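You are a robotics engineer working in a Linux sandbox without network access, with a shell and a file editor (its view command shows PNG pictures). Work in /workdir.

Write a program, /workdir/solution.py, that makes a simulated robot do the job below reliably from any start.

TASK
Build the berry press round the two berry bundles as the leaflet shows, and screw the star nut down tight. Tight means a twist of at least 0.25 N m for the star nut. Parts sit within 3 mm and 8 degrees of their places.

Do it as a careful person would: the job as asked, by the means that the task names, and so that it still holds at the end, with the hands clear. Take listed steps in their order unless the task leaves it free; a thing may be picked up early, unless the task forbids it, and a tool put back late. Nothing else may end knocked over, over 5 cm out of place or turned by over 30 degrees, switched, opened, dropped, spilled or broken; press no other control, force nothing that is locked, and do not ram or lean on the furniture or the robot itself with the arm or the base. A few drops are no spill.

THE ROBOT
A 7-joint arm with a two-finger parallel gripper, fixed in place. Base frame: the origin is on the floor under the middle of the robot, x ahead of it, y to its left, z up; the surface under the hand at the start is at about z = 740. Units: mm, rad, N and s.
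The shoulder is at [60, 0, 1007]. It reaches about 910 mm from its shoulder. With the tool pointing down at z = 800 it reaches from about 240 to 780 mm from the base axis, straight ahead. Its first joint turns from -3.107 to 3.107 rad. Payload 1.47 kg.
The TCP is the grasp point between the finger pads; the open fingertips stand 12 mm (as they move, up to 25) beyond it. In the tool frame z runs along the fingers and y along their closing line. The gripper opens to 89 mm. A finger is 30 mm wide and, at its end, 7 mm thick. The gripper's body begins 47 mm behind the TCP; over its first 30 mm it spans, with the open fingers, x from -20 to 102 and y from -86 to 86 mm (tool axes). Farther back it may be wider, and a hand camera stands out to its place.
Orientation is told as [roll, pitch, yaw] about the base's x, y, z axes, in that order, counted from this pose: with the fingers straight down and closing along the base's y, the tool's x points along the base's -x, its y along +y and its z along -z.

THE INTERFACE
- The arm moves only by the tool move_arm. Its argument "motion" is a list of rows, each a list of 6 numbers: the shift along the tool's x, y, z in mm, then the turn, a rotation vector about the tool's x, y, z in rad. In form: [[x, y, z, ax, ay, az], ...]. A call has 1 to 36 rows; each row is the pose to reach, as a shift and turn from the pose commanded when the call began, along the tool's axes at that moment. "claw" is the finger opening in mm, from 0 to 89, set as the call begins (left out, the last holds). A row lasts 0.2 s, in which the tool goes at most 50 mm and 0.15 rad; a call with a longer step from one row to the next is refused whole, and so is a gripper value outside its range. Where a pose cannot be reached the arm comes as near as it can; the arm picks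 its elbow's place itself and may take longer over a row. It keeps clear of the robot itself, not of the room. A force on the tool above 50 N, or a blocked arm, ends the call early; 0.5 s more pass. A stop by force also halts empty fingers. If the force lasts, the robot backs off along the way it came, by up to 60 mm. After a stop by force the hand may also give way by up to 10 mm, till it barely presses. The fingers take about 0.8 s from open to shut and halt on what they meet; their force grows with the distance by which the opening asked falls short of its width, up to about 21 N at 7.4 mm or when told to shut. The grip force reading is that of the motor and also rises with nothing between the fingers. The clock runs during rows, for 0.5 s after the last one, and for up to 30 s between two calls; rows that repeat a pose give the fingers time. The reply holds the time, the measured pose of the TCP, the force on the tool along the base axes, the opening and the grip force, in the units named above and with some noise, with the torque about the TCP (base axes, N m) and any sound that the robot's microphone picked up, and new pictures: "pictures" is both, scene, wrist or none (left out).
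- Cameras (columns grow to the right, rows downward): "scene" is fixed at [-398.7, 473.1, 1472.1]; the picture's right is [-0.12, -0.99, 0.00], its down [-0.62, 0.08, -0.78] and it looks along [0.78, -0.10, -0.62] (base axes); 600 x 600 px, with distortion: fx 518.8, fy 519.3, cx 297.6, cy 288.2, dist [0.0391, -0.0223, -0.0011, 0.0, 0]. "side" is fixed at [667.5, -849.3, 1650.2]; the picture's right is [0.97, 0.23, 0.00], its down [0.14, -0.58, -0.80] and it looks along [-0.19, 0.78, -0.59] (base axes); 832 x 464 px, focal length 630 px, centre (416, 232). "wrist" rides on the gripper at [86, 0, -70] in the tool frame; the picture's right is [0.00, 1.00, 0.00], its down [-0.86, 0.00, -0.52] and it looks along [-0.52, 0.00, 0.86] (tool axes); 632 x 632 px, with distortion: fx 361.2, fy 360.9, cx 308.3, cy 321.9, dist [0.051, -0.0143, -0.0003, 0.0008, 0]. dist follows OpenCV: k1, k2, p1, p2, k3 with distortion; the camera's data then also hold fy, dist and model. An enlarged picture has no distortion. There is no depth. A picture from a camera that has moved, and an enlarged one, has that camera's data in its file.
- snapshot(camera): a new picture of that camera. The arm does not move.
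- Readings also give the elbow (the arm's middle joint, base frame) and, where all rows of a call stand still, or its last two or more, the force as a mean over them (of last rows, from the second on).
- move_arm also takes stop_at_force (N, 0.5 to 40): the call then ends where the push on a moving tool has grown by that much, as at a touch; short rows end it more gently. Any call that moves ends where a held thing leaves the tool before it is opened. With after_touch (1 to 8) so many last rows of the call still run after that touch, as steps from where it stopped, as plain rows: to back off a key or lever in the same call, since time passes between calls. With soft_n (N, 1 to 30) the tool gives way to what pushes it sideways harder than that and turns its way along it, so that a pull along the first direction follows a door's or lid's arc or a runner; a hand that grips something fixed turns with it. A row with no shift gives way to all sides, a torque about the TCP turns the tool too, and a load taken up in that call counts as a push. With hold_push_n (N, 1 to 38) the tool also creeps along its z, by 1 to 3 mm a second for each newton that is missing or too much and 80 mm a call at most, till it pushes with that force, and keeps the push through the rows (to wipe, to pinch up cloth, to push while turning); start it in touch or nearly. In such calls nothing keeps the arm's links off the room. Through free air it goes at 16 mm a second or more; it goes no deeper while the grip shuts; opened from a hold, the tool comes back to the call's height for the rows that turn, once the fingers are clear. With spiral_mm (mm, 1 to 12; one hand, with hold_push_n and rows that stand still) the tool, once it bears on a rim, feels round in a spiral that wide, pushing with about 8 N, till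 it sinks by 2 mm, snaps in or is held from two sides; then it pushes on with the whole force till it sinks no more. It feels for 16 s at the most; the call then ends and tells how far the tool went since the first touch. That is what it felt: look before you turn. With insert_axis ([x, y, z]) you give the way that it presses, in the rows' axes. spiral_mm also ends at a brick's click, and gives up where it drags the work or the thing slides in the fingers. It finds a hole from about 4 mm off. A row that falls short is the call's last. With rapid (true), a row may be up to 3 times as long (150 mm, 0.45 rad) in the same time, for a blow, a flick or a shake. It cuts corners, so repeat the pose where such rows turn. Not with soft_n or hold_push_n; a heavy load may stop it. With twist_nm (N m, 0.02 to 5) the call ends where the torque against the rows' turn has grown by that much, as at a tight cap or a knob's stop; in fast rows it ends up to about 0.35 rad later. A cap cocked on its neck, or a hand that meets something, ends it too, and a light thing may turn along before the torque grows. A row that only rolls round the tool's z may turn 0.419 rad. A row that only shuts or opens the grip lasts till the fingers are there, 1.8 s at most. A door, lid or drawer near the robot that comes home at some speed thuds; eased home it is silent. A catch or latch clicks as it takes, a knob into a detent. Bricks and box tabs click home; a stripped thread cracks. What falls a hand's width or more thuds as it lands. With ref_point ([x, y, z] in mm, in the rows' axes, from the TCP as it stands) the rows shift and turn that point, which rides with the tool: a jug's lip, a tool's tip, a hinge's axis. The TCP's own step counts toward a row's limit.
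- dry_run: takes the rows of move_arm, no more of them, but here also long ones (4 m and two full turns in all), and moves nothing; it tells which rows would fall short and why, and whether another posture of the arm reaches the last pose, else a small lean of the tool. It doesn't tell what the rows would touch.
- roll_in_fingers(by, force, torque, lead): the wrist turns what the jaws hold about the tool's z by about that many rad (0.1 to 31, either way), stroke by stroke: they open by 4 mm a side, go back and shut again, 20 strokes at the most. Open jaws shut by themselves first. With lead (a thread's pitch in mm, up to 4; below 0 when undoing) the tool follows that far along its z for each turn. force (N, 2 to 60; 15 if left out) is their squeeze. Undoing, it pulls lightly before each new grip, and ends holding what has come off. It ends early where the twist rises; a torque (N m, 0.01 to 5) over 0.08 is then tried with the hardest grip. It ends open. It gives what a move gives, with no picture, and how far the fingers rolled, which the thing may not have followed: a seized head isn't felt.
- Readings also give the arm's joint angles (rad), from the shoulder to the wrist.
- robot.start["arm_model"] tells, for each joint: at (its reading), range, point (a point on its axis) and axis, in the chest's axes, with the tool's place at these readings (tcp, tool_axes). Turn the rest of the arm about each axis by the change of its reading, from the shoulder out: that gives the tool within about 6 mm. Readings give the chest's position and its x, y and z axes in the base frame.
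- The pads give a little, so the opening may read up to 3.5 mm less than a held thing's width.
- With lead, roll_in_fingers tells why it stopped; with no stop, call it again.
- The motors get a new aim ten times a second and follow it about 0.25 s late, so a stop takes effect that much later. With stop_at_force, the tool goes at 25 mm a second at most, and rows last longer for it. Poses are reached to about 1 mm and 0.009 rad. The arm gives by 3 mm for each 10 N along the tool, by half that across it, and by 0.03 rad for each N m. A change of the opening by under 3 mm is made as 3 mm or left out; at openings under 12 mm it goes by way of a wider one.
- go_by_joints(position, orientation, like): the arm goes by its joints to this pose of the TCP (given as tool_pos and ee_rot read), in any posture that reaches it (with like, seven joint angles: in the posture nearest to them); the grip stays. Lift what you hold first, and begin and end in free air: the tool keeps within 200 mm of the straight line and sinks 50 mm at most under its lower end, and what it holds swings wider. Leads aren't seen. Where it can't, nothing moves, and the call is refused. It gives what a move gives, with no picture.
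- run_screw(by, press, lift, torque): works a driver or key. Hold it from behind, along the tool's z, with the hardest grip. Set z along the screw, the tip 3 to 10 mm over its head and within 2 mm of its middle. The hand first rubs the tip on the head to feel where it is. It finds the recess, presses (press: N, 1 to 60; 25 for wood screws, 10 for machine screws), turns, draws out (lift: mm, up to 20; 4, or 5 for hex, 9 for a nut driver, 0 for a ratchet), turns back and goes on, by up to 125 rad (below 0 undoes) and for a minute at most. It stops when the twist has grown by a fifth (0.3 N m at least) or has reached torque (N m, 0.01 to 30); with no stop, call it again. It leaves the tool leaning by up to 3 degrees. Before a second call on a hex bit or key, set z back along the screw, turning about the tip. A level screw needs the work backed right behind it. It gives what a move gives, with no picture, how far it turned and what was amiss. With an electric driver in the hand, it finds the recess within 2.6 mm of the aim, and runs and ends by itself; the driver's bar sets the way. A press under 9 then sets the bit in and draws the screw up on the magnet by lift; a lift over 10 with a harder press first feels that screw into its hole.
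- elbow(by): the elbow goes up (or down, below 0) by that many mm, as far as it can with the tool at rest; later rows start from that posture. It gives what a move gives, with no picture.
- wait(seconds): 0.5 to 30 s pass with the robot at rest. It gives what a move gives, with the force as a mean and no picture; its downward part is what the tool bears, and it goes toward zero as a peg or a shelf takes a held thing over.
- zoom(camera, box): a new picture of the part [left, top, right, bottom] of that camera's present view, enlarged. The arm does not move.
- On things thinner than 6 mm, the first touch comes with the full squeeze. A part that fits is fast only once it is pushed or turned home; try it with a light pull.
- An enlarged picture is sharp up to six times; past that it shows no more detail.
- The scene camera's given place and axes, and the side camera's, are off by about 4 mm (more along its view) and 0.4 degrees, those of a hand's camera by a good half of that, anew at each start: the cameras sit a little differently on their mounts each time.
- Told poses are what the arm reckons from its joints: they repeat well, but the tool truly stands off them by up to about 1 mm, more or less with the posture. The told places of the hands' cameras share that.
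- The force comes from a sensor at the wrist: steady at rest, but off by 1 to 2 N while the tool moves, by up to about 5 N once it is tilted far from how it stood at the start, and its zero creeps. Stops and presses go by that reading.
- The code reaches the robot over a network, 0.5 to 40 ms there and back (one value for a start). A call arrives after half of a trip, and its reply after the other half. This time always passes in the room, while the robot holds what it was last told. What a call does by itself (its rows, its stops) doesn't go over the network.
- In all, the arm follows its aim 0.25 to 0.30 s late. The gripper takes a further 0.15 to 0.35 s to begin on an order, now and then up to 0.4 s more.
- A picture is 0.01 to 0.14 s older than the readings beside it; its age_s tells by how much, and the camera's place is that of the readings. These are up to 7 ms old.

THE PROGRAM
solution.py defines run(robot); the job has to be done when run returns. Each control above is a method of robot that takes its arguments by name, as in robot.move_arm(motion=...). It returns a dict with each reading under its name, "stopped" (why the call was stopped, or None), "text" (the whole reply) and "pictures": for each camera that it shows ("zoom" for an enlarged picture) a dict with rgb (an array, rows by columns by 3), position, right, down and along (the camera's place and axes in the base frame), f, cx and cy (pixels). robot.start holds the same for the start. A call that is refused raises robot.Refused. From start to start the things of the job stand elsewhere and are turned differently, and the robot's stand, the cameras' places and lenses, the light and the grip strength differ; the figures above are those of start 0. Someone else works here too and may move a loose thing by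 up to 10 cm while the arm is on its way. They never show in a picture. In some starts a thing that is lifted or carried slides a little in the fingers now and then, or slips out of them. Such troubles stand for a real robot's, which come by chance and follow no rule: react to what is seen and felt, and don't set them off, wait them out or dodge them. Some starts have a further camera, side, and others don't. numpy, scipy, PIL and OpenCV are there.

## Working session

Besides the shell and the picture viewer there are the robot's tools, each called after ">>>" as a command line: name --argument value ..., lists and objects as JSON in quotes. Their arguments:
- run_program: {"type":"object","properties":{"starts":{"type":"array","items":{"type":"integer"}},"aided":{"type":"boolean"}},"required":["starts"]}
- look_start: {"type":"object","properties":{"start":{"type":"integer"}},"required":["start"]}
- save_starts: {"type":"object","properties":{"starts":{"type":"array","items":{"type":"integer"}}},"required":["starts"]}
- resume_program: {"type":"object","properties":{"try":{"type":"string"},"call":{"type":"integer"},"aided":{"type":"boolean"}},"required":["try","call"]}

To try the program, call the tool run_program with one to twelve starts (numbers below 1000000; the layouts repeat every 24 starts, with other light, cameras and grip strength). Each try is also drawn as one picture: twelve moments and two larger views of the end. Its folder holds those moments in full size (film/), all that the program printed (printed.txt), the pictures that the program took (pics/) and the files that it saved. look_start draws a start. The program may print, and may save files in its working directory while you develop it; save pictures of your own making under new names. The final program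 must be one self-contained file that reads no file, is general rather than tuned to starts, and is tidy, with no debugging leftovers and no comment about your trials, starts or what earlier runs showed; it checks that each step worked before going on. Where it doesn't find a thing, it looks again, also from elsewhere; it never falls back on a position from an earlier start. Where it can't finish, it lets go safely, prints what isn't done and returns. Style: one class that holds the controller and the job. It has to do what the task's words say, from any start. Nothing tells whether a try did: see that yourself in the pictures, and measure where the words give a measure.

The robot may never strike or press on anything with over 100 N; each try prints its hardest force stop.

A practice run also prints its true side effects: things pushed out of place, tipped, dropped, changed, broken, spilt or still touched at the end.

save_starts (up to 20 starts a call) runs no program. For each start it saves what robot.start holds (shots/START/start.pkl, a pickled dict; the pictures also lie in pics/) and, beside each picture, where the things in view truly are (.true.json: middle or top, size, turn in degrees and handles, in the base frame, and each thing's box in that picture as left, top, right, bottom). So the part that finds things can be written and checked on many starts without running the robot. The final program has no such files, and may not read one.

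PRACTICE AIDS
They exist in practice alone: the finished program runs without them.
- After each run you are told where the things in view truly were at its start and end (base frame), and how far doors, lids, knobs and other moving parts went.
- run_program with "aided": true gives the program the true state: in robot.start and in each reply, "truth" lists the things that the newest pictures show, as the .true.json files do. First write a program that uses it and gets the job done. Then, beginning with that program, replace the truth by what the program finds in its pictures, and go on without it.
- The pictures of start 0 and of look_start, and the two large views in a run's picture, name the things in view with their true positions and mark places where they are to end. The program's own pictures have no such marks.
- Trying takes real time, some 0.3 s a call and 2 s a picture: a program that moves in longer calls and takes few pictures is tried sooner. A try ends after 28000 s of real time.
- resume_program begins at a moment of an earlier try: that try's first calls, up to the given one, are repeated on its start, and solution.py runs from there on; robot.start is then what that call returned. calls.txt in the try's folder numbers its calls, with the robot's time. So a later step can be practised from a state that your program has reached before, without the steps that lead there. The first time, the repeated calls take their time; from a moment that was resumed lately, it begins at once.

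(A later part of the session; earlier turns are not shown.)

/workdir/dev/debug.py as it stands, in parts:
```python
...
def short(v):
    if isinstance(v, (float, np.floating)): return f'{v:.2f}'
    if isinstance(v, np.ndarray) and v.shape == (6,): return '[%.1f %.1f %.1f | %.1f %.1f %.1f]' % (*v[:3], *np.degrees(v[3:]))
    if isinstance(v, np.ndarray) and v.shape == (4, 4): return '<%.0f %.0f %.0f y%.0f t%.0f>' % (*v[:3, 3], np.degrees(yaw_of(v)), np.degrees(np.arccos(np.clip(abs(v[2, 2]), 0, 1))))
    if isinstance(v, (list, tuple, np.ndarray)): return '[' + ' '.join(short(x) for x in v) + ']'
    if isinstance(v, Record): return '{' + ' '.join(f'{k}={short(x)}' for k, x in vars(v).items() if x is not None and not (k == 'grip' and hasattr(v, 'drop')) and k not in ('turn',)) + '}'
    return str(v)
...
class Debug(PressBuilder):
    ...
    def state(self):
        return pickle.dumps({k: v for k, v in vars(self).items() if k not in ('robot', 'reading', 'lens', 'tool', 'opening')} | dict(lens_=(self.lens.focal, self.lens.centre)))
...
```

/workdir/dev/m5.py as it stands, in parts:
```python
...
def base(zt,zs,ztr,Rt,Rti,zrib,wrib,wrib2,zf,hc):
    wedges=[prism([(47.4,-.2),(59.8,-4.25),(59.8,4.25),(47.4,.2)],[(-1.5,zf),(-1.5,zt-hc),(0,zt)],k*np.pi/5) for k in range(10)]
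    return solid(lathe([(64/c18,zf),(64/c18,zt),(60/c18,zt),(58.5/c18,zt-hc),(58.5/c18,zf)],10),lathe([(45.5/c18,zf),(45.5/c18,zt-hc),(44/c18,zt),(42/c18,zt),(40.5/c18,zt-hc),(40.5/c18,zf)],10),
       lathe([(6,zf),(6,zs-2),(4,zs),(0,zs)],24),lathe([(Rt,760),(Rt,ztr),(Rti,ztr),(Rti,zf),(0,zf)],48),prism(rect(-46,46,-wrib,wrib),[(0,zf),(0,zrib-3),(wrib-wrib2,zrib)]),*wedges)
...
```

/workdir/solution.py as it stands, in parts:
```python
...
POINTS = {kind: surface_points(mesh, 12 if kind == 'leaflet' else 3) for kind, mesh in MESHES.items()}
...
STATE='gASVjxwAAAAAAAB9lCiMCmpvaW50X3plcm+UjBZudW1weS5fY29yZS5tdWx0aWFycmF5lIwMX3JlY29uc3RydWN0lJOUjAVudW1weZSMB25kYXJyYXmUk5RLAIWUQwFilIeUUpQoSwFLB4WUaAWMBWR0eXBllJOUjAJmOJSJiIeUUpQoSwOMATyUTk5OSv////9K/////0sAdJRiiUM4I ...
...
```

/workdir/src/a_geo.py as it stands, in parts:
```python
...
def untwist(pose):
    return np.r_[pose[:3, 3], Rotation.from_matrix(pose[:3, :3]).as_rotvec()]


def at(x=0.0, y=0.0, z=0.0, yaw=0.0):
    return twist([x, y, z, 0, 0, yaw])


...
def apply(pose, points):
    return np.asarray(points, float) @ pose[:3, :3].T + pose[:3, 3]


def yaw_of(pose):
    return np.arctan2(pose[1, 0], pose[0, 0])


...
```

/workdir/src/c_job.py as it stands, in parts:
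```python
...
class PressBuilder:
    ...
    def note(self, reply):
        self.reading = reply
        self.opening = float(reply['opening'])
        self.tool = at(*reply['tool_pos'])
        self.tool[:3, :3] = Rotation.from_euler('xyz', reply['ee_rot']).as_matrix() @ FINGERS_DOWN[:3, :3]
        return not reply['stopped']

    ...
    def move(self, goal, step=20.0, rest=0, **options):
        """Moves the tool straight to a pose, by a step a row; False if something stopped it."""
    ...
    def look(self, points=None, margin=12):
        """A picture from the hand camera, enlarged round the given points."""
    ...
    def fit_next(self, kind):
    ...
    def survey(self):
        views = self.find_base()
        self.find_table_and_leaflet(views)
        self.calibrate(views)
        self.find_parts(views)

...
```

```bash
cd /workdir && sed -n 420,810p src/c_job.py
```

```text
            eye = apply(at(*centre, bearing + turn), [-back, 0, height])
            view = self.look_from(eye, bearing + turn, pitch, apply(self.base.pose, POINTS['base']))
            if view:
                shifts = lattice(view.camera[:3, :3], 10, 10, 0)
                pose = align(view, MESHES['base'], [shifted(self.base.pose, UP * z) for z in (0, -4, 4, -8, 8)], NO_FACES, shifts)
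                match = fit([view], MESHES['base'], pose, [5, 5, 5, 0.02, 0.02, 0.03], NO_FACES,
                            reaches=(1.5, 1, 1, 0.7, 0.7, 0.5, 0.4, 0.3))
                if match.quality > 0.55:
                    sightings.append((view.camera, inv(view.camera) @ match.pose))
        if len(sightings) < 3:
            raise RuntimeError('the base cannot be measured')

        def misfit(state):
            ring = self.base.pose @ at(*state[:4]) @ at(z=40)
            errors = [untwist(inv(ring) @ camera @ twist(state[4:]) @ seen @ at(z=40)) / [0.4, 0.4, 0.6, 0.003, 0.003, 0.005]
                      for camera, seen in sightings]
            return np.r_[np.ravel(errors), state[2], state[4:] / [3, 3, 6, 0.006, 0.006, 0.006]]

        state = least_squares(misfit, np.zeros(10), loss='soft_l1').x
        self.base.pose = self.base.pose @ at(*state[:4])
        self.mount = twist(state[4:])
        for view in views:
            view.camera = view.camera @ self.mount

    def find_parts(self, views):
        pieces = [MESHES['rack']] + [moved(MESHES['stave'], slot) for slot in RACK_SLOTS]
        full_rack = Record(faces=np.concatenate([piece.faces for piece in pieces]))
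        for _ in range(2):
            self.cover(views, self.things, True)
            matches = [self.seek(views, full_rack, ['tan', 'brown'], at(*spot[:2], TABLE_Z), np.pi, 90)
                       for spot in self.likely_spots(views, ['tan', 'brown'], 40)]
            score, pose = max(matches, key=lambda match: match[0])
            if score < 0.3:
                raise RuntimeError('a rack of staves is not to be seen')
            self.add('rack', pose)
            for slot in RACK_SLOTS:
                self.add('stave', pose @ slot)
        for kind in ('bundle', 'bundle', 'top hoop', 'plate', 'block', 'nut', 'black hoop'):
            self.seek_part(views, self.add(kind, None), False)

    def review(self, views):
        """Drops the loose parts that the views show to be gone, and looks for all the missing ones."""
        loose = [thing for thing in self.things if thing.kind in KINDS and thing.place is None]
        for part in loose:
            if part.pose is not None:
                self.cover(views, self.others(part), True)
                if outline_search(views, MESHES[part.kind], KINDS[part.kind].colours, [part.pose], 4, 1)[0] < -0.3:
                    part.pose = None
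        for part in loose:
            if part.pose is None:
                self.seek_part(views, part, True)

    def look_round(self, spot):
        """Two pictures of a spot on the table, from either side of it."""
        bearing = np.arctan2(*(spot - self.shoulder)[1::-1])
        radius = np.clip(norm((spot - self.shoulder)[:2]), 420, 680)
        return self.overview([bearing - 0.16, bearing + 0.16], radius, 420)

    def search(self, part):
        """Looks for a missing part: round the spot where it was last, then over the whole table."""
        self.review(self.look_round(part.last_seen))
        bearing = np.arctan2(*(self.base.pose[:3, 3] - self.shoulder)[1::-1])
        for turns, radius in (((-0.6, 0, 0.6), 600), ((0.9, 0.3, -0.3, -0.9), 500)):
            if part.pose is None:
                self.review(self.overview(bearing + np.array(turns), radius))
        return part.pose is not None

    def measure(self, part):
        """Measures a loose part from where the hand is; False if it is not where it was thought to be."""
        mesh, colours = MESHES[part.kind], KINDS[part.kind].colours
        view = self.look(apply(part.pose, POINTS[part.kind]), 30)
        self.cover([view], [other for other in self.others(part) if other.kind != 'rack'])
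        standing_bundle = part.kind == 'bundle' and abs(part.pose[2, 2]) > 0.9
        yaws = np.linspace(-1, 1, 9) * (0.5 if standing_bundle else 0.1)
        matches = []
        for side in (0, np.pi) if standing_bundle else (0,):
            score, pose = outline_search([view], mesh, colours, [self.spun(mesh, part.pose, side + yaw) for yaw in yaws], 12, 1)
            tilt = 0.02 if part.kind == 'stave' else 0.003
            frame = at(*apply(pose, UP * POINTS[part.kind][:, 2].max() / 2))
            matches.append((score, fit([view], mesh, pose, [3, 3, 0.5, tilt, tilt, 0.1], self.near(part), frame)))
        score, match = max(matches, key=lambda m: m[0] + m[1].quality)
        self.trace('measure', part, view, match.pose, score=score, quality=match.quality)
        if score < 0.1 or match.quality < 0.4:
            return False
        part.pose = match.pose
        return True

    def measure_held(self, points):
        """Measures how the part sits in the fingers, where it may have slid; gives the view."""
        part = self.held
        mesh, pose = MESHES[part.kind], self.tool @ self.in_hand
        part.pose = pose
        view = self.look(np.concatenate([apply(pose, POINTS[part.kind]), points]), 25)
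        pads, blockers = self.tool @ at(z=finger_tip(self.opening) - 10), self.near(part)
        spread = [3, 1, 3, 0.02, 0.08, 0.02]
        match = fit([view], mesh, pose, spread, blockers, pads)
        swung = [pads @ pitched(angle) @ inv(pads) @ pose for angle in sorted(np.linspace(-0.4, 0.4, 33), key=abs)]
        slid = fit([view], mesh, align(view, mesh, swung, blockers, lattice(pads[:3, :3], 12, 0, 12, step=1.5)),
                   spread, blockers, pads)
        qualities = match.quality, slid.quality
        match = slid if slid.quality > match.quality + 0.05 else match
        self.trace('held', part, view, match.pose, quality=qualities, slid=untwist(inv(pads) @ match.pose @ inv(pose) @ pads))
        part.pose = match.pose
        self.in_hand = inv(self.tool) @ part.pose
        return view

    def trace(self, *items, **named):
        pass

    # ------------------------------------------------------------ choosing grips

    def obstacles_round(self, spot, without):
        points = self.obstacles(without)
        return points[norm((points - spot)[:, :2], axis=1) < 420]

    def strain(self, tool, width, points, least):
        """What it costs for the hand to come straight to this pose and work there; None if there is no room."""
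        if tool[2, 2] > -0.3:
            return None
        gaps = []
        for back, play in ((0, 0), (0, PLAY), (12, PLAY), (30, PLAY), (60, PLAY)):
            gaps.append(self.clearance(tool @ at(z=-back), hand_boxes(width + play), points))
            if gaps[-1] < least:
                return None
        return 6 / min(gaps + [6]) - 1

    def ways_in(self, part, place):
        """The grips with which the part can be put into this place, the easiest first."""
        kind, ways = KINDS[part.kind], []
        points = self.obstacles_round(self.base.pose[:3, 3], part)
        for grip, turn in product(sorted(kind.grips, key=lambda grip: grip.cost), kind.turns):
            if ways and grip.cost > min(way.cost for way in ways) + 3.5:
                break
            if part.kind == 'nut' and grip.tool[2, 2] > -0.999:
                continue
            for drop in kind.drops:
                tool = self.base.pose @ place @ turn @ at(z=drop) @ grip.tool
                strain = self.strain(tool, grip.width, points, 1.0)
                joints = None if strain is None else self.reach(tool, shifted(tool, UP * kind.looks[0]), tool @ at(z=-50))
                if joints is not None:
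                    winding = (joints[6] + 3) / 3 if part.kind == 'nut' else 0
                    ways.append(Record(grip=grip, support=self.base, place=place @ turn, drop=drop, looks=kind.looks,
                                       joints=joints, cost=grip.cost + strain + drop / 4 + winding))
                    if strain < 0.5:
                        break
        return sorted(ways, key=lambda way: way.cost)

    def access(self, part, pose, grip, points):
        """The cost and joint angles of taking the part at this pose, or of leaving it there; None if impossible."""
        tool = pose @ grip.tool
        strain = self.strain(tool, grip.width, points, 1.5)
        if strain is None or box_gap(hand_boxes(grip.width + PLAY), apply(inv(grip.tool), POINTS[part.kind])) < 1:
            return None
        joints = self.reach(tool, tool @ at(z=-65), shifted(tool, 30 * UP))
        return None if joints is None else Record(cost=strain, joints=joints)

    def direct_plan(self, part, pose, ways):
        """The easiest way to take the part at this pose and put it in its place with one grip."""
        best, known = None, {}
        points = self.obstacles_round(pose[:3, 3], part)
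        for way, (index, turn) in product(ways, enumerate(alike(part.kind))):
            if best and way.cost >= best.cost:
                break
            if (id(way.grip), index) not in known:
                known[id(way.grip), index] = self.access(part, pose @ turn, way.grip, points)
            pick = known[id(way.grip), index]
            if pick:
                winding = abs(pick.joints[6] - way.joints[6]) + abs(pick.joints[6] - self.reading['joint angles'][6])
                cost = way.cost + pick.cost + winding / 10
                if not best or cost < best.cost:
                    best = Record(turn=turn, way=way, cost=cost)
        return best

    def stops(self, part):
        """Groups of places where the part can be stood for a new grip: empty rack slots, or free spots on the table."""
        if part.kind == 'stave':
            staves = [other.pose[:3, 3] for other in self.others(part) if other.kind == 'stave']
            slots = [(rack, slot) for rack in self.things if rack.kind == 'rack' for slot in RACK_SLOTS
                     if all(norm(apply(rack.pose, slot[:3, 3]) - stave) > 15 for stave in staves)]
            slots.sort(key=lambda item: norm(apply(item[0].pose, item[1][:3, 3]) - self.shoulder))
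            return [[Record(support=rack, place=slot @ turn, drop=1.0, looks=(110, 26)) for turn in evenly(2)]
                    for rack, slot in slots]
        spots = level_grid(self.base.pose[:3, 3], 700, 20).reshape(-1, 3)
        reach = norm((spots - self.shoulder)[:, :2], axis=1)
        size = norm(POINTS[part.kind][:, :2], axis=1).max()
        spots = spots[(reach > 380) & (reach < 690) & (self.from_edge(spots) > size + 25)]
        room = cKDTree(self.obstacles(part)[:, :2]).query(spots[:, :2])[0] - size
        merit = np.minimum(room, 90) - 0.08 * norm((spots - part.pose[:3, 3])[:, :2], axis=1)
        chosen = []
        for k in np.argsort(-merit):
            if room[k] > 8 and len(chosen) < 8 and all(norm(spots[k] - spot) > 70 for spot in chosen):
                chosen.append(spots[k])
        return [[Record(support=None, place=at(*spot) @ turn, drop=0.0, looks=(30,)) for turn in evenly(12)]
                for spot in chosen]

    def way_aside(self, part, picks, ways):
        """The easiest of these picks, with a stop from which the part can be taken on to its place."""
        for group in self.stops(part) if picks else []:
            plans = []
            for stop in group:
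                pose = stop.support.pose @ stop.place if stop.support else stop.place
                points = self.obstacles_round(pose[:3, 3], part)
                for pick in picks:
                    there = self.access(part, pose, pick.grip, points)
                    if there:
                        onward = self.direct_plan(part, pose, ways[:40])
                        if onward:
                            cost = pick.cost + there.cost + onward.cost + np.abs(there.joints - pick.joints)[4:].sum() / 4
                            plans.append(Record(turn=pick.turn, way=Record(grip=pick.grip, **vars(stop)), cost=cost))
                        break
            if plans:
                return min(plans, key=lambda plan: plan.cost)
        return None

    def plan(self, part, ways):
        """How to grip the part and where to take it: to its place, or to a stop on the way."""
        direct = self.direct_plan(part, part.pose, ways)
        if direct and direct.cost < ways[0].cost + 3.5:
            return direct
        points, picks = self.obstacles_round(part.pose[:3, 3], part), []
        for grip, turn in product(sorted(KINDS[part.kind].grips, key=lambda grip: grip.cost), alike(part.kind)):
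            pick = self.access(part, part.pose @ turn, grip, points) if len(picks) < 24 else None
            if pick:
                picks.append(Record(grip=grip, turn=turn, joints=pick.joints, cost=grip.cost + pick.cost))
        staged = self.way_aside(part, sorted(picks, key=lambda pick: pick.cost), ways)
        return direct if direct and (not staged or direct.cost < staged.cost + 2) else staged

    # ------------------------------------------------------------ handling

    def holding(self):
        return max(0.5 * self.grip_width, self.grip_width - 7) < self.opening < self.grip_width + 5

    def lose(self, part):
        part.last_seen, part.pose, part.place, self.held = middle(part), None, None, None

    def pick(self, part, plan):
        """Takes the part; False if it was not where it was thought to be or the grip failed."""
        grip = plan.way.grip
        part.pose = thought = part.pose @ plan.turn
        if not self.travel(part.pose @ grip.tool @ at(z=-65)):
            grip.cost += 2
            return False
        self.set_fingers(grip.width + PLAY)
        if not self.measure(part):
            self.lose(part)
            return False
        tool = part.pose @ grip.tool
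        change = untwist(inv(thought) @ part.pose)
        if norm(change[3:]) > 0.7 or not self.access(part, part.pose, grip, self.obstacles(part)):
            return False
        self.move(tool @ at(z=-45))
        if self.move(tool, 5, stop_at_force=5):
            self.set_fingers(0)
            self.grip_width = grip.width
            self.trace('gripped', part, width=grip.width, opening=self.opening, force=self.reading['grasp_force'])
            if self.holding():
                self.held, self.in_hand = part, inv(self.tool) @ part.pose
                self.move(shifted(self.tool, 30 * UP), 8)
                return True
            self.set_fingers(grip.width + PLAY)
        self.move(tool @ at(z=-65), 10)
        self.lose(part)
        return False

    def let_go(self):
        self.held.pose, self.held = self.tool @ self.in_hand, None
        self.set_fingers(self.grip_width + PLAY)
        self.move(self.tool @ at(z=-50), 12)

    def line_up(self, way):
        """Looks at the held part and at what is to take it; gives the pose that the part is to get."""
        if not way.support:
            self.measure_held(np.zeros((0, 3)))
            return way.place
        support = way.support
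        points = apply(support.pose, POINTS[support.kind])
        view = self.measure_held(points[norm((points - apply(support.pose, way.place[:3, 3]))[:, :2], axis=1) < 70])
        match = fit([view], MESHES[support.kind], support.pose, [1, 1, 1, 0.002, 0.002, 0.01], self.near(support),
                    reaches=(1.5, 1, 0.7, 0.4, 0.3))
        self.trace('base', support, view, match.pose, quality=match.quality, off=untwist(inv(support.pose) @ match.pose))
        return (match.pose if match.quality > 0.5 else support.pose) @ way.place

    def can_finish(self, way, goal):
        """Whether the hand, with the part sitting as it does, has room and reach to bring it to the goal."""
        tool = shifted(goal, UP * way.drop) @ inv(self.in_hand)
        return (self.strain(tool, self.grip_width, self.obstacles(self.held), 0.3) is not None
                and self.reach(tool, shifted(tool, UP * way.looks[0])) is not None)

    def deliver(self, way):
        """Lines the held part up and lowers it until it is home; False if it is not."""
        goal = way.support.pose @ way.place if way.support else way.place

        def above(height):
            return shifted(goal, UP * height) @ inv(self.in_hand)

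        if not self.travel(above(way.looks[0])):
            return False
        for _ in range(3):
            for height in way.looks:
                if height != way.looks[0] and not self.move(above(height), 5, stop_at_force=5):
                    break
                if not self.holding():
                    return False
                goal = self.line_up(way)
                if not self.can_finish(way, goal):
                    self.move(shifted(self.tool, UP * (way.looks[0] - height)), 8)
                    return False
                if np.abs(untwist(inv(self.tool) @ above(height)) / [1, 1, 4, 0.02, 0.02, 0.02]).max() > 0.5:
                    self.move(above(height), 5, rest=1)
            else:
                self.move(above(way.drop), 2.5, stop_at_force=5)
                short = (self.tool - above(way.drop))[2, 3]
                self.trace('lowered', self.held, left=(self.tool - above(way.drop))[:3, 3], force=self.reading['ft_force'])
                if short < 2.5 and self.holding():
                    return True
            if not self.holding():
                return False
            self.move(shifted(self.tool, UP * (above(way.looks[0]) - self.tool)[2, 3]), 8)
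        return False

    def put_aside(self, ways):
        """Stands a part that is badly held or did not go in where it can be gripped anew."""
        part = self.held
        part.pose = self.tool @ self.in_hand
        grip = Record(tool=inv(self.in_hand), width=self.grip_width)
        plan = self.way_aside(part, [Record(grip=grip, turn=at(), joints=self.reading['joint angles'], cost=0)], ways)
        if plan and self.deliver(plan.way):
            self.let_go()

    def seated(self, part, place):
        """Looks whether a part that has been let go sits in its place."""
        view = self.look(apply(part.pose, POINTS[part.kind]), 20)
        pose = self.base.pose @ place
        match = fit([view], MESHES[part.kind], pose, [1.5, 1.5, 3, 0.03, 0.03, 0.1], self.near(part))
        self.trace('seated', part, view, match.pose, quality=match.quality, off=untwist(inv(pose) @ match.pose))
        return True

    # ------------------------------------------------------------ the job

    def fit_next(self, kind):
        taken = [thing.place for thing in self.things if thing.place is not None]
        place = next(place for place in KINDS[kind].places if not any(place is other for other in taken))
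        loose = [thing for thing in self.things if thing.kind == kind and thing.place is None]
        part = min(loose, key=lambda thing: 0 if thing.pose is None else norm(thing.pose[:3, 3] - self.shoulder))
        for _ in range(10):
            if part.pose is None and not self.search(part):
                raise RuntimeError(f'the {kind} is not to be found')
            ways = self.ways_in(part, place)
            plan = self.plan(part, ways) if ways else None
            self.trace('plan', part, plan=plan and [plan.way.grip.tool, plan.way.grip.width, plan.way.support and plan.way.support.kind, plan.way.drop, plan.cost])
            if plan is None:
                raise RuntimeError(f'the {kind} cannot be gripped')
            if not self.pick(part, plan):
                continue
            if self.deliver(plan.way):
                if kind == 'nut' and plan.way.support:
                    part.place = place
                    return
                self.let_go()
                if plan.way.support is self.base and self.seated(part, plan.way.place):
                    part.pose, part.place = self.base.pose @ plan.way.place, place
                    return
            elif self.holding():
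                self.put_aside(ways)
            if self.held and self.holding():
                break
            if self.held:
                part.pose = self.tool @ self.in_hand
                self.lose(part)
                self.set_fingers(89)
        raise RuntimeError(f'the {kind} is not in its place')

    def survey(self):
        views = self.find_base()
        self.find_table_and_leaflet(views)
        self.calibrate(views)
        self.find_parts(views)

    def build(self):
        for kind, info in KINDS.items():
            while sum(thing.kind == kind and thing.place is not None for thing in self.things) < len(info.places):
                self.fit_next(kind)


def run(robot):
    builder = PressBuilder(robot)
    builder.survey()
    builder.build()
```

```bash
cd /workdir && cat dev/debug.py dev/build.py dev/m_all.py dev/lib.py dev/k8.py dev/tile.py; ls runs
```

```text
import pickle, time, base64, traceback
np.set_printoptions(suppress=True, linewidth=220, precision=2)
NAMES = {'berry bundle': 'bundle', 'oak stave': 'stave', 'black hoop': 'black hoop', 'rimmed top hoop': 'top hoop', 'pressing plate': 'plate', 'pressing block': 'block'}
def short(v):
    if isinstance(v, (float, np.floating)): return f'{v:.2f}'
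    if isinstance(v, np.ndarray) and v.shape == (6,): return '[%.1f %.1f %.1f | %.1f %.1f %.1f]' % (*v[:3], *np.degrees(v[3:]))
    if isinstance(v, np.ndarray) and v.shape == (4, 4): return '<%.0f %.0f %.0f y%.0f t%.0f>' % (*v[:3, 3], np.degrees(yaw_of(v)), np.degrees(np.arccos(np.clip(abs(v[2, 2]), 0, 1))))
    if isinstance(v, (list, tuple, np.ndarray)): return '[' + ' '.join(short(x) for x in v) + ']'
    if isinstance(v, Record): return '{' + ' '.join(f'{k}={short(x)}' for k, x in vars(v).items() if x is not None and not (k == 'grip' and hasattr(v, 'drop')) and k not in ('turn',)) + '}'
    return str(v)
class Counted:
    def __init__(s, robot): s.r = robot; s.n = CALL0; s.start = robot.start; s.Refused = robot.Refused; s.truth = None; s.t = 0
    def __getattr__(s, name):
        def call(**kw):
            s.n += 1
            try: r = getattr(s.r, name)(**kw)
            except s.Refused as e: print(f'  #{s.n} REFUSED', name, str(e)[:200]); raise
            if r.get('truth'): s.truth = r['truth']
            s.t = r.get('time', s.t)
            if r.get('stopped'): print(f'  #{s.n} STOP', name, str(r['stopped'])[:150], r.get('ft_force'))
            for k in r:
                if 'sound' in k or 'hear' in k: print(f'  #{s.n} SOUND', r[k])
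            if name in ('roll_in_fingers',): print(f'  #{s.n}', name, kw, r['text'][:600])
            return r
        return call
class Debug(PressBuilder):
    shots = 0
    def view_of(self, picture):
        v = super().view_of(picture); v.rgb = picture['rgb']; return v
    def look(self, *a, **k):
        v = super().look(*a, **k); self.shots += 1; v.n = self.robot.n; v.tool = self.tool; v.opening = self.opening
        pickle.dump(dict(rgb=v.rgb, camera=v.camera, focal=v.focal, centre=v.centre, tool=self.tool, opening=self.opening, state=self.state(), truth=self.robot.truth), open(f'v{v.n:04d}.pkl', 'wb'))
        return v
    def state(self):
        return pickle.dumps({k: v for k, v in vars(self).items() if k not in ('robot', 'reading', 'lens', 'tool', 'opening')} | dict(lens_=(self.lens.focal, self.lens.centre)))
    def trace(self, tag, thing=None, view=None, pose=None, **named):
        line = f'#{self.robot.n} t{self.robot.t:.0f} {tag} {thing.kind if thing else ""} ' + ' '.join(f'{k}={short(v)}' for k, v in named.items())
        if view is not None and pose is not None:
            if tag in ('measure', 'found'): line += ' ' + short(pose)
            if self.robot.truth and thing.kind in NAMES.values():
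                mid = apply(pose, UP * MESHES[thing.kind].faces[:, :3, 2].max() / 2)
                c = [t for t in self.robot.truth if NAMES.get(t['name']) == thing.kind]
                if c:
                    t = min(c, key=lambda t: norm(mid - t['centre'])); line += f" | err {short(mid - t['centre'])} yaw {np.degrees(wrapped(2*(yaw_of(pose)-np.radians(t['yaw'])))/2 if thing.kind != 'bundle' else wrapped(yaw_of(pose)-np.radians(t['yaw']))):.0f} tilt {t['tilt']}"
            im = getattr(view, 'im', None)
            if im is None: im = view.im = np.ascontiguousarray(view.rgb[:, :, ::-1]); cv2.putText(im, f'{view.n} {tag}', (4, 18), 0, .6, (0, 255, 255), 2)
            P, _ = visible_edges(moved(MESHES[thing.kind], pose), view.camera[:3, 3], np.concatenate([view.hand, self.near(thing)]), 1.5)
            for u, w in project(view, P): cv2.circle(im, (int(round(np.clip(u, -9, 999))), int(round(np.clip(w, -9, 999)))), 1 if tag != 'base' else 0, (0, 255, 0) if tag != 'base' else (255, 255, 0), -1)
            cv2.imwrite(f'o{view.n:04d}.jpg', im)
        print(line, flush=True)
    def fit_next(self, kind):
        open(f's{self.robot.n:04d}.pkl', 'wb').write(self.state()); print(f'== #{self.robot.n} {kind} cpu {time.process_time():.0f}')
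        return super().fit_next(kind)
def run(robot):
    r = Counted(robot)
    if STATE:
        b = Debug.__new__(Debug); d = pickle.loads(base64.b64decode(STATE)); f, c = d.pop('lens_'); vars(b).update(d); b.robot = r
        b.lens = Record(focal=f, centre=c, tone=np.zeros((632, 632, 3))); b.note(robot.start)
    else:
        b = Debug(r)
    try: main(b)
    except Exception: traceback.print_exc(file=__import__('sys').stdout)
    open('s_end.pkl', 'wb').write(b.state())
"""build.py final | build.py MAINFILE [try call]"""
import sys,base64
src=''.join(open(f'/workdir/src/{n}.py').read() for n in ('a_geo','b_vis','c_job'))
if sys.argv[1]!='final':
    state,call='',0
    if len(sys.argv)>2:
        call=int(sys.argv[3]); state=base64.b64encode(open(f'/workdir/runs/{sys.argv[2]}/'+(sys.argv[4] if len(sys.argv)>4 else f's{call:04d}.pkl'),'rb').read()).decode()
    src+=open('/workdir/dev/debug.py').read()+f'\nSTATE={state!r}\nCALL0={call}\n'+open(sys.argv[1]).read()
open('/workdir/solution.py','w').write(src)
def main(b):
    if not STATE: b.survey(); print('mount', short(untwist(b.mount)), 'base', untwist(b.base.pose)[[0,1,2]], np.degrees(yaw_of(b.base.pose)))
    b.build()
import sys,pickle,json,glob,time
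exec(''.join(open(f'/workdir/src/{n}.py').read() for n in ('a_geo','b_vis','c_job')))
CALL0=0;STATE=''
exec(open('/workdir/dev/debug.py').read())
def load(run,n):
    """-> (builder in that state, view)"""
    d=pickle.load(open(f'/workdir/runs/{run}/v{n:04d}.pkl','rb')); b=builder(d['state']); b.tool=d['tool']; b.opening=d['opening']; rgb=d['rgb']
    v=Record(rgb=rgb,camera=d['camera'],focal=d['focal'],centre=d['centre'],tone=cv2.GaussianBlur(np.log(rgb.astype(np.float32)+20),(0,0),0.8),tint=tint_of(rgb)-b.table_tint,open=np.ones(rgb.shape[:2],np.float32),truth=d['truth'],n=n)
    v.hand=moved(solid(*[box(*x) for x in hand_boxes(b.opening)[:15]]),b.tool).faces; b.look=lambda *a,**k:v; b.robot=Record(n=n,t=0,truth=d['truth'])
    return b,v
def builder(state):
    if isinstance(state,str): state=open('/workdir/runs/'+state,'rb').read()
    b=Debug.__new__(Debug); d=pickle.loads(state); d.pop('lens_'); vars(b).update(d); b.robot=Record(n=0,t=0,truth=None); return b
def overlay(v,meshes,k=1,blockers=np.zeros((0,4,3)),gap=1.0):
    im=cv2.resize(np.ascontiguousarray(v.rgb[:,:,::-1]),None,fx=k,fy=k,interpolation=cv2.INTER_CUBIC)
    for m in meshes:
        P,_=visible_edges(m,v.camera[:3,3],blockers,gap)
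        for u,w in (project(v,P)+.5)*k-.5:
            if 0<=u<im.shape[1]-1 and 0<=w<im.shape[0]-1: im[int(round(w)):int(round(w))+2,int(round(u)):int(round(u))+2]=(0,255,0)
    return im
def sheet(ims,cols,size=None,out='/workdir/dev/t.png'):
    if size: ims=[cv2.resize(i,(size,size),interpolation=cv2.INTER_AREA) for i in ims]
    ims=list(ims)
    while len(ims)%cols: ims.append(ims[0]*0)
    cv2.imwrite(out,np.vstack([np.hstack(ims[k:k+cols]) for k in range(0,len(ims),cols)]))
def truth(s):
    out={}
    for f in glob.glob(f'/workdir/shots/{s%24}/pics/*.true.json'):
        for t in json.load(open(f))['things']:
            if t['name'] in NAMES: out[(t['name'],*t['centre'])]=(NAMES[t['name']],at(t['centre'][0],t['centre'][1],t['foot_top_z'][0],np.radians(t['yaw'])))
    return list(out.values())
# offline plan check on every layout, with things as surveyed (runs given) or from truth
exec(open('/workdir/dev/lib.py').read())
b=builder('010_start0/s_end.pkl'); b.base.pose[2,3]=740
b.reading={'joint angles':np.zeros(7)}
for kind,info in KINDS.items():
    for place in info.places:
        t=time.time(); part=min([x for x in b.things if x.kind==kind and x.place is None],key=lambda x:norm(x.pose[:3,3]-b.shoulder))
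        ways=b.ways_in(part,place); p=b.plan(part,ways)
        print(kind,len(ways),short(p and [p.way.grip.tool,p.way.grip.width,p.way.support and p.way.support.kind,p.way.drop,p.cost]),round(time.time()-t,1))
        part.pose,part.place=b.base.pose@place,place
# lying parts
b=builder('010_start0/s_end.pkl'); b.reading={'joint angles':np.zeros(7)}
for kind in ('stave','bundle','block'):
  for lie in KINDS[kind].lies:
    for yaw in (0,1,2):
        part=min([x for x in b.things if x.kind==kind],key=lambda x:norm(x.pose[:3,3]-b.shoulder)); keep=part.pose; t=time.time()
        part.pose=resting(kind,at(yaw=yaw)@lie,np.array([260,620.])); ways=b.ways_in(part,KINDS[kind].places[0]); p=b.plan(part,ways)
        print(kind,short(p and [p.way.grip.tool,p.way.grip.width,p.way.support and p.way.support.kind,p.cost]),round(time.time()-t,1),end='; '); part.pose=keep
    print()
import sys,cv2,numpy as np
out=sys.argv[1]; cols=int(sys.argv[2]); size=int(sys.argv[3]); ims=[]
for f in sys.argv[4:]:
    im=cv2.imread(f); h,w=im.shape[:2]; k=size/max(h,w)
    im=cv2.resize(im,(int(w*k),int(h*k)),interpolation=cv2.INTER_AREA if k<1 else cv2.INTER_CUBIC)
    c=np.zeros((size,size,3),np.uint8); c[:im.shape[0],:im.shape[1]]=im
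    cv2.putText(c,f.split('/')[-1][:24],(4,16),0,0.5,(0,255,255),1); ims.append(c)
while len(ims)%cols: ims.append(np.zeros((size,size,3),np.uint8))
cv2.imwrite(out,np.vstack([np.hstack(ims[k:k+cols]) for k in range(0,len(ims),cols)]))
003_start0
004_start0
005_start0
006_start0
007_start0
008_start0
009_start0
009_start15
009_start2
009_start5
009_start7
009_start9
010_start0
010_start1
011_start0
012_start0
```

View /workdir/start0/pics/000_scene.png

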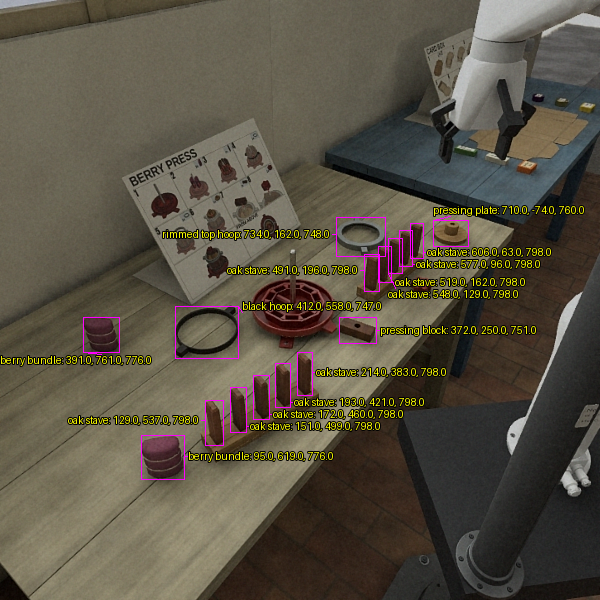

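```bash
cd /workdir && cat > dev/m_nut.py <<'EOF'
def main(b):
    if not STATE:
        b.survey(); print('mount', short(untwist(b.mount)), 'base', untwist(b.base.pose)[[0,1,2]], np.degrees(yaw_of(b.base.pose)))
        for kind in ('bundle','bundle','plate','block','nut'): b.fit_next(kind)
    open(f's{b.robot.n:04d}.pkl', 'wb').write(b.state())
    r=b.robot
    def rep(tag,x):
        b.note(x); print(f'#{r.n}',tag,'h %.2f'%((b.tool@b.in_hand)[2,3]-740),'q7 %.2f'%x['joint angles'][6],'F',x['ft_force'],'M',x['moment'],'open',x['opening'],x['stopped'])
    rep('start',r.move_arm(motion=[[0.]*6]*2))
    print(r.move_arm(motion=[[0.]*6]*2)['text'])
    print('in_hand',short(untwist(b.in_hand)))
    x=r.move_arm(motion=[[0,0,0.4*k,0,0,0] for k in range(1,30)],stop_at_force=3); rep('touch',x)
    b.look(apply(b.tool@b.in_hand,POINTS['nut']),60)
    for k in range(6):
        if b.reading['joint angles'][6]>2.1: break
        x=r.move_arm(motion=[[0,0,0,0,0,0.15*j] for j in range(1,7)],hold_push_n=4,twist_nm=0.2,ref_point=b.in_hand[:3,3].tolist()); rep('turn',x)
        if k==0: print(x['text'])
    b.look(apply(b.tool@b.in_hand,POINTS['nut']),60)
    x=r.move_arm(motion=[[0,0,-0.4*k,0,0,0] for k in range(1,8)],stop_at_force=6); rep('pull',x)
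    x=r.move_arm(motion=[[0,0,0,0,0,0]]*6,hold_push_n=1); rep('back',x)
    for k in range(6):
        x=r.roll_in_fingers(by=12.566,lead=2.0,torque=0.35); rep('roll',x)
        b.look(apply(b.tool@b.in_hand,POINTS['nut']),60)
        if 'no stop' not in x['text'] and k>=4: break
    b.move(b.tool@at(z=-80))
    b.look(apply(b.base.pose,POINTS['base']),20)
EOF
python dev/build.py dev/m_nut.py && echo ok
```

```text
ok
```

>>> run_program --starts '[1,2,3]' --aided true

```text
start 1: the program ran to its end; ended at 374 s after 119 calls; force stops 0; side effects: none; picture: runs/013_start1/film.png
truly, at the start (base frame, mm): berry bundle middle [351.0, 388.0, 776.0], turned -70.0 degrees; berry bundle middle [133.0, 670.0, 776.0], turned -39.0 degrees; oak stave middle [161.0, 546.0, 798.0], turned -30.0 degrees; oak stave middle [199.0, 524.0, 798.0], turned -30.0 degrees; oak stave middle [237.0, 502.0, 798.0], turned -30.0 degrees; oak stave middle [276.0, 480.0, 798.0], turned -30.0 degrees; oak stave middle [314.0, 458.0, 798.0], turned -30.0 degrees; oak stave middle [565.0, 110.0, 798.0], turned -52.0 degrees; oak stave middle [592.0, 75.0, 798.0], turned -52.0 degrees; oak stave middle [619.0, 40.0, 798.0], turned -52.0 degrees; oak stave middle [646.0, 5.0, 798.0], turned -52.0 degrees; oak stave middle [672.0, -30.0, 798.0], turned -52.0 degrees; black hoop middle [344.0, 708.0, 747.0], turned -63.0 degrees; rimmed top hoop middle [704.0, 268.0, 748.0], turned 103.0 degrees; pressing plate middle [835.0, 111.0, 760.0], turned -65.0 degrees; pressing block middle [385.0, 263.0, 751.0], turned -131.0 degrees
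truly, at the end (base frame, mm): berry bundle middle [499.0, 391.0, 798.0], turned 135.0 degrees; berry bundle middle [532.0, 358.0, 798.0], turned -46.0 degrees; oak stave middle [161.0, 546.0, 798.0], turned -30.0 degrees; oak stave middle [199.0, 524.0, 798.0], turned -30.0 degrees; oak stave middle [237.0, 502.0, 798.0], turned -30.0 degrees; oak stave middle [276.0, 480.0, 798.0], turned -30.0 degrees; oak stave middle [314.0, 458.0, 798.0], turned -30.0 degrees; oak stave middle [565.0, 110.0, 798.0], turned -52.0 degrees; oak stave middle [592.0, 75.0, 798.0], turned -52.0 degrees; oak stave middle [619.0, 40.0, 798.0], turned -52.0 degrees; oak stave middle [646.0, 5.0, 798.0], turned -52.0 degrees; oak stave middle [672.0, -30.0, 798.0], turned -52.0 degrees; black hoop middle [344.0, 708.0, 747.0], turned -63.0 degrees; rimmed top hoop middle [704.0, 268.0, 748.0], turned 103.0 degrees; pressing plate middle [517.0, 375.0, 854.0], turned -29.0 degrees; pressing block middle [516.0, 375.0, 885.0], turned -46.0 degrees

chest axes: [[1.0, 0.0, 0.0], [0.0, 1.0, 0.0], [0.0, 0.0, 1.0]]
fingers rolled: 12.566
strokes: 5
#110 roll h 158.96 q7 2.27 F [-0.1, -0.1, -0.1] M [0.02, -0.01, -0.01] open 64.5 None
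  #112 STOP roll_in_fingers the twist at the wrist rose to the torque asked for [0.0, -0.2, -0.1]
  #112 roll_in_fingers {'by': 12.566, 'lead': 2.0, 'torque': 0.35} time: 346.0
tool_pos: [516.8, 374.8, 925.8]
ee_rot: [0.003, 0.024, -2.607]
ft_force: [0.0, -0.2, -0.1]
mean force: [0.03, -0.19, -0.18]
moment: [0.04, 0.01, 0.0]
opening: 64.8
grasp_force: 0.2
joint angles: [0.494, 0.431, 0.237, 1.607, -0.119, 1.093, 0.229]
elbow: [202.9, 90.9, 1252.2]
chest position: [-0.0, 0.1, 1006.9]
chest axes: [[1.0, 0.0, 0.0], [0.0, 1.0, 0.0], [0.0, 0.0, 1.0]]
fingers rolled: 8.168
strokes: 5
stopped: the twist at the wrist rose to the torque asked for
#112 roll h 157.44 q7 0.23 F [0.0, -0.2, -0.1] M [0.04, 0.01, 0.0] open 64.8 the twist at the wrist rose to the torque asked for
  #114 STOP roll_in_fingers the twist at the wrist rose to the torque asked for [0.1, -0.1, -0.1]
  #114 roll_in_fingers {'by': 12.566, 'lead': 2.0, 'torque': 0.35} time: 359.2
tool_pos: [517.3, 375.0, 925.9]
ee_rot: [0.002, 0.028, -2.597]
ft_force: [0.1, -0.1, -0.1]
mean force: [0.13, -0.12, -0.2]
moment: [0.03, 0.01, 0.0]
opening: 64.5
grasp_force: 0.1
joint angles: [0.492, 0.429, 0.239, 1.609, -0.119, 1.089, 0.218]
elbow: [202.9, 90.9, 1252.2]
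chest position: [-0.0, 0.1, 1006.9]
chest axes: [[1.0, 0.0, 0.0], [0.0, 1.0, 0.0], [0.0, 0.0, 1.0]]
fingers rolled: 0.0
strokes: 2
stopped: the twist at the wrist rose to the torque asked for
#114 roll h 157.54 q7 0.22 F [0.1, -0.1, -0.1] M [0.03, 0.01, 0.0] open 64.5 the twist at the wrist rose to the torque asked for
  #116 STOP roll_in_fingers the twist at the wrist rose to the torque asked for [0.2, -0.2, -0.2]
  #116 roll_in_fingers {'by': 12.566, 'lead': 2.0, 'torque': 0.35} time: 372.1
tool_pos: [517.6, 375.3, 925.9]
ee_rot: [0.002, 0.03, -2.6]
ft_force: [0.2, -0.2, -0.2]
mean force: [0.2, -0.02, -0.18]
moment: [0.03, 0.04, 0.0]
opening: 64.5
grasp_force: 0.1
joint angles: [0.492, 0.429, 0.239, 1.611, -0.12, 1.086, 0.222]
elbow: [202.9, 90.9, 1252.2]
chest position: [-0.0, 0.1, 1006.9]
chest axes: [[1.0, 0.0, 0.0], [0.0, 1.0, 0.0], [0.0, 0.0, 1.0]]
fingers rolled: 0.0
strokes: 2
stopped: the twist at the wrist rose to the torque asked for
#116 roll h 157.54 q7 0.22 F [0.2, -0.2, -0.2] M [0.03, 0.04, 0.0] open 64.5 the twist at the wrist rose to the torque asked for

start 2: the program ran to its end; ended at 138 s after 74 calls; force stops 0; side effects: none; picture: runs/013_start2/film.png
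truly, at the start (base frame, mm): berry bundle middle [408.0, 277.0, 776.0], turned -170.0 degrees; berry bundle middle [335.0, 370.0, 776.0], turned 57.0 degrees; oak stave middle [152.0, 540.0, 798.0], turned -54.0 degrees; oak stave middle [178.0, 504.0, 798.0], turned -54.0 degrees; oak stave middle [204.0, 469.0, 798.0], turned -54.0 degrees; oak stave middle [230.0, 433.0, 798.0], turned -54.0 degrees; oak stave middle [256.0, 397.0, 798.0], turned -54.0 degrees; oak stave middle [563.0, 121.0, 798.0], turned -71.0 degrees; oak stave middle [577.0, 80.0, 798.0], turned -71.0 degrees; oak stave middle [592.0, 38.0, 798.0], turned -71.0 degrees; oak stave middle [606.0, -3.0, 798.0], turned -71.0 degrees; oak stave middle [620.0, -45.0, 798.0], turned -71.0 degrees; black hoop middle [431.0, 477.0, 747.0], turned 35.0 degrees; rimmed top hoop middle [736.0, 214.0, 748.0], turned 43.0 degrees; pressing plate middle [868.0, 128.0, 760.0], turned 79.0 degrees; pressing block middle [464.0, 170.0, 751.0], turned 95.0 degrees
truly, at the end (base frame, mm): berry bundle middle [499.0, 321.0, 798.0], turned 135.0 degrees; berry bundle middle [533.0, 287.0, 798.0], turned -45.0 degrees; oak stave middle [152.0, 540.0, 798.0], turned -54.0 degrees; oak stave middle [178.0, 504.0, 798.0], turned -54.0 degrees; oak stave middle [204.0, 469.0, 798.0], turned -54.0 degrees; oak stave middle [230.0, 433.0, 798.0], turned -54.0 degrees; oak stave middle [256.0, 397.0, 798.0], turned -54.0 degrees; oak stave middle [563.0, 121.0, 798.0], turned -71.0 degrees; oak stave middle [577.0, 80.0, 798.0], turned -71.0 degrees; oak stave middle [592.0, 38.0, 798.0], turned -71.0 degrees; oak stave middle [606.0, -3.0, 798.0], turned -71.0 degrees; oak stave middle [620.0, -45.0, 798.0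], turned -71.0 degrees; black hoop middle [431.0, 477.0, 747.0], turned 35.0 degrees; rimmed top hoop middle [736.0, 214.0, 748.0], turned 43.0 degrees; pressing plate middle [517.0, 304.0, 854.0], turned 119.0 degrees; pressing block middle [387.0, 177.0, 751.0], turned 95.0 degrees
lt 0
#38 t73 gripped bundle width=56 opening=56.00 force=27.40
#43 t79 held bundle quality=[0.80 0.67] slid=[-1.8 -0.3 1.1 | 0.1 0.6 -0.0] | err [-0.43 0.44 -0.58] yaw 0 tilt 0
#43 t79 base base quality=0.83 off=[0.2 0.2 0.1 | -0.0 -0.1 0.2]
#46 t86 held bundle quality=[0.79 0.80] slid=[-0.1 0.2 0.2 | -0.0 0.2 0.2] | err [0.14 1.28 -0.47] yaw -0 tilt 1
#46 t86 base base quality=0.87 off=[0.2 0.2 -0.2 | 0.1 -0.1 -0.0]
#48 t91 lowered bundle left=[-0.02 0.06 -0.39] force=[0.00 -0.20 -0.90]
#51 t94 seated bundle quality=0.71 off=[-1.4 0.3 -1.0 | 0.1 0.5 -0.2] | err [-0.50 1.07 -0.99] yaw -0 tilt 0
== #51 plate cpu 20
#51 t94 plan plate plan=[<2 0 44 y180 t30> 34 base 0.50 1.66]
#54 t102 measure plate score=0.95 quality=0.97 <868 128 740 y157 t0> | err [0.36 -0.36 -0.02] yaw 78 tilt 0
#57 t108 gripped plate width=34 opening=32.80 force=27.50
#60 t112 held plate quality=[0.94 0.94] slid=[0.4 0.4 -0.3 | -0.2 0.0 -0.1] | err [0.70 -0.47 0.49] yaw 77 tilt 0
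#60 t112 base base quality=0.77 off=[-0.1 -0.3 -0.1 | 0.0 -0.0 0.4]
#61 t120 lowered plate left=[1.08 0.42 0.56] force=[0.10 0.10 -0.50]
#64 t122 seated plate quality=0.84 off=[-1.3 0.4 2.4 | -0.1 0.6 0.6] | err [0.68 -0.40 2.44] yaw 77 tilt 0
== #64 block cpu 26
#64 t122 plan block plan=[<0 0 30 y180 t0> 28 base 0.50 0.59]
#69 t130 measure block score=0.82 quality=0.87 <464 170 739 y95 t0> | err [0.08 0.22 -0.84] yaw 0 tilt 0
#72 t135 gripped block width=28 opening=0.00 force=20.90
Traceback (most recent call last):
  File "solution.py", line 1253, in run
    try: main(b)
         ~~~~^^^
  File "solution.py", line 1262, in main
    for kind in ('bundle','bundle','plate','block','nut'): b.fit_next(kind)
                                                           ~~~~~~~~~~^^^^^^
  File "solution.py", line 1245, in fit_next
    return super().fit_next(kind)
           ~~~~~~~~~~~~~~~~^^^^^^
  File "solution.py", line 1148, in fit_next
    if part.pose is None and not self.search(part):
                                 ~~~~~~~~~~~^^^^^^
  File "solution.py", line 863, in search
    self.review(self.look_round(part.last_seen))
    ~~~~~~~~~~~^^^^^^^^^^^^^^^^^^^^^^^^^^^^^^^^^
  File "solution.py", line 853, in review
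    self.seek_part(views, part, True)
    ~~~~~~~~~~~~~~^^^^^^^^^^^^^^^^^^^
  File "solution.py", line 758, in seek_part
    self.trace('found', part, views[-1], pose, score=score, all=[round(float(m[0]), 2) for m in matches])
                              ~~~~~^^^^
IndexError: list index out of range

start 3: the program ran to its end; ended at 147 s after 79 calls; force stops 0; side effects: none; picture: runs/013_start3/film.png
truly, at the start (base frame, mm): berry bundle middle [185.0, 579.0, 776.0], turned -123.0 degrees; berry bundle middle [523.0, 421.0, 776.0], turned 62.0 degrees; oak stave middle [232.0, 364.0, 798.0], turned -43.0 degrees; oak stave middle [264.0, 334.0, 798.0], turned -43.0 degrees; oak stave middle [296.0, 304.0, 798.0], turned -43.0 degrees; oak stave middle [329.0, 274.0, 798.0], turned -43.0 degrees; oak stave middle [361.0, 244.0, 798.0], turned -43.0 degrees; oak stave middle [578.0, 102.0, 798.0], turned -45.0 degrees; oak stave middle [609.0, 71.0, 798.0], turned -45.0 degrees; oak stave middle [640.0, 39.0, 798.0], turned -45.0 degrees; oak stave middle [671.0, 8.0, 798.0], turned -45.0 degrees; oak stave middle [701.0, -23.0, 798.0], turned -45.0 degrees; black hoop middle [358.0, 503.0, 747.0], turned -25.0 degrees; rimmed top hoop middle [707.0, 200.0, 748.0], turned -118.0 degrees; pressing plate middle [849.0, 125.0, 760.0], turned 50.0 degrees; pressing block middle [164.0, 485.0, 751.0], turned -150.0 degrees
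truly, at the end (base frame, mm): berry bundle middle [499.0, 321.0, 798.0], turned 135.0 degrees; berry bundle middle [534.0, 287.0, 798.0], turned -45.0 degrees; oak stave middle [232.0, 364.0, 798.0], turned -43.0 degrees; oak stave middle [264.0, 334.0, 798.0], turned -43.0 degrees; oak stave middle [296.0, 304.0, 798.0], turned -43.0 degrees; oak stave middle [329.0, 274.0, 798.0], turned -43.0 degrees; oak stave middle [361.0, 244.0, 798.0], turned -43.0 degrees; oak stave middle [578.0, 102.0, 798.0], turned -45.0 degrees; oak stave middle [609.0, 71.0, 798.0], turned -45.0 degrees; oak stave middle [640.0, 39.0, 798.0], turned -45.0 degrees; oak stave middle [671.0, 8.0, 798.0], turned -45.0 degrees; oak stave middle [701.0, -23.0, 798.0], turned -45.0 degrees; black hoop middle [358.0, 503.0, 747.0], turned -25.0 degrees; rimmed top hoop middle [707.0, 200.0, 748.0], turned -118.0 degrees; pressing plate middle [516.0, 304.0, 854.0], turned 78.0 degrees; pressing block middle [164.0, 485.0, 751.0], turned -150.0 degrees
 t62 seated bundle quality=0.82 off=[0.7 -0.0 1.7 | -0.1 0.1 -0.4] | err [0.33 0.19 1.67] yaw -0 tilt 0
== #31 bundle cpu 15
#31 t62 plan bundle plan=[<-2 0 68 y-0 t16> 56 base 0.50 1.26]
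#35 t69 measure bundle score=0.45 quality=0.70 <523 421 739 y64 t0> | err [0.23 0.45 -0.68] yaw 2 tilt 0
#38 t74 gripped bundle width=56 opening=56.20 force=27.50
#42 t80 held bundle quality=[0.84 0.71] slid=[-1.8 0.8 0.5 | -0.1 0.7 0.4] | err [0.03 0.89 -0.30] yaw 1 tilt 0
#42 t80 base base quality=0.83 off=[0.1 -0.2 -0.0 | -0.0 0.0 0.2]
#45 t87 held bundle quality=[0.77 0.61] slid=[0.3 -0.0 0.1 | 0.2 -0.5 0.0] | err [0.06 0.87 -1.05] yaw 0 tilt 1
#45 t87 base base quality=0.89 off=[0.0 0.1 0.0 | 0.1 -0.0 -0.0]
#47 t92 lowered bundle left=[0.25 0.27 -0.17] force=[-0.10 0.20 -0.70]
#50 t94 seated bundle quality=0.66 off=[-0.5 0.6 -1.3 | 0.0 0.5 -0.5] | err [-0.59 0.91 -1.33] yaw -1 tilt 0
== #50 plate cpu 19
#50 t94 plan plate plan=[<2 0 44 y180 t22> 34 base 0.50 1.30]
#53 t104 measure plate score=0.94 quality=0.96 <850 125 740 y167 t0> | err [0.76 -0.13 -0.13] yaw -63 tilt 0
#56 t109 gripped plate width=34 opening=33.90 force=27.90
#60 t114 held plate quality=[0.90 0.90] slid=[0.5 -0.2 -0.2 | 0.1 -0.1 0.0] | err [0.65 -0.04 0.16] yaw -63 tilt 0
#60 t114 base base quality=0.85 off=[0.3 -0.1 0.0 | 0.0 -0.0 -0.4]
#62 t123 lowered plate left=[0.21 -0.63 0.10] force=[-0.40 0.30 -0.60]
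#65 t126 seated plate quality=0.89 off=[-0.2 0.4 0.2 | -0.1 -0.2 -1.0] | err [0.86 -0.37 0.09] yaw -64 tilt 0
== #65 block cpu 26
#65 t126 plan block plan=[<0 6 30 y-90 t38> 70 base 0.50 3.75]
#70 t135 measure block score=0.42 quality=0.49 <848 -304 740 y45 t0> | err [683.73 -788.73 -0.03] yaw 15 tilt 0
#73 t140 gripped block width=70 opening=0.00 force=19.50
#79 t147 found block score=0.51 all=[0.50 0.44 0.31 0.50 0.49 0.31 0.51 0.44 0.32 0.23 0.30 0.11] <914 -241 740 y45 t0> | err [749.51 -726.48 0.01] yaw 15 tilt 0
#79 t147 plan block plan=None
Traceback (most recent call last):
  File "solution.py", line 1253, in run
    try: main(b)
         ~~~~^^^
  File "solution.py", line 1262, in main
    for kind in ('bundle','bundle','plate','block','nut'): b.fit_next(kind)
                                                           ~~~~~~~~~~^^^^^^
  File "solution.py", line 1245, in fit_next
    return super().fit_next(kind)
           ~~~~~~~~~~~~~~~~^^^^^^
  File "solution.py", line 1154, in fit_next
    raise RuntimeError(f'the {kind} cannot be gripped')
RuntimeError: the block cannot be gripped
```

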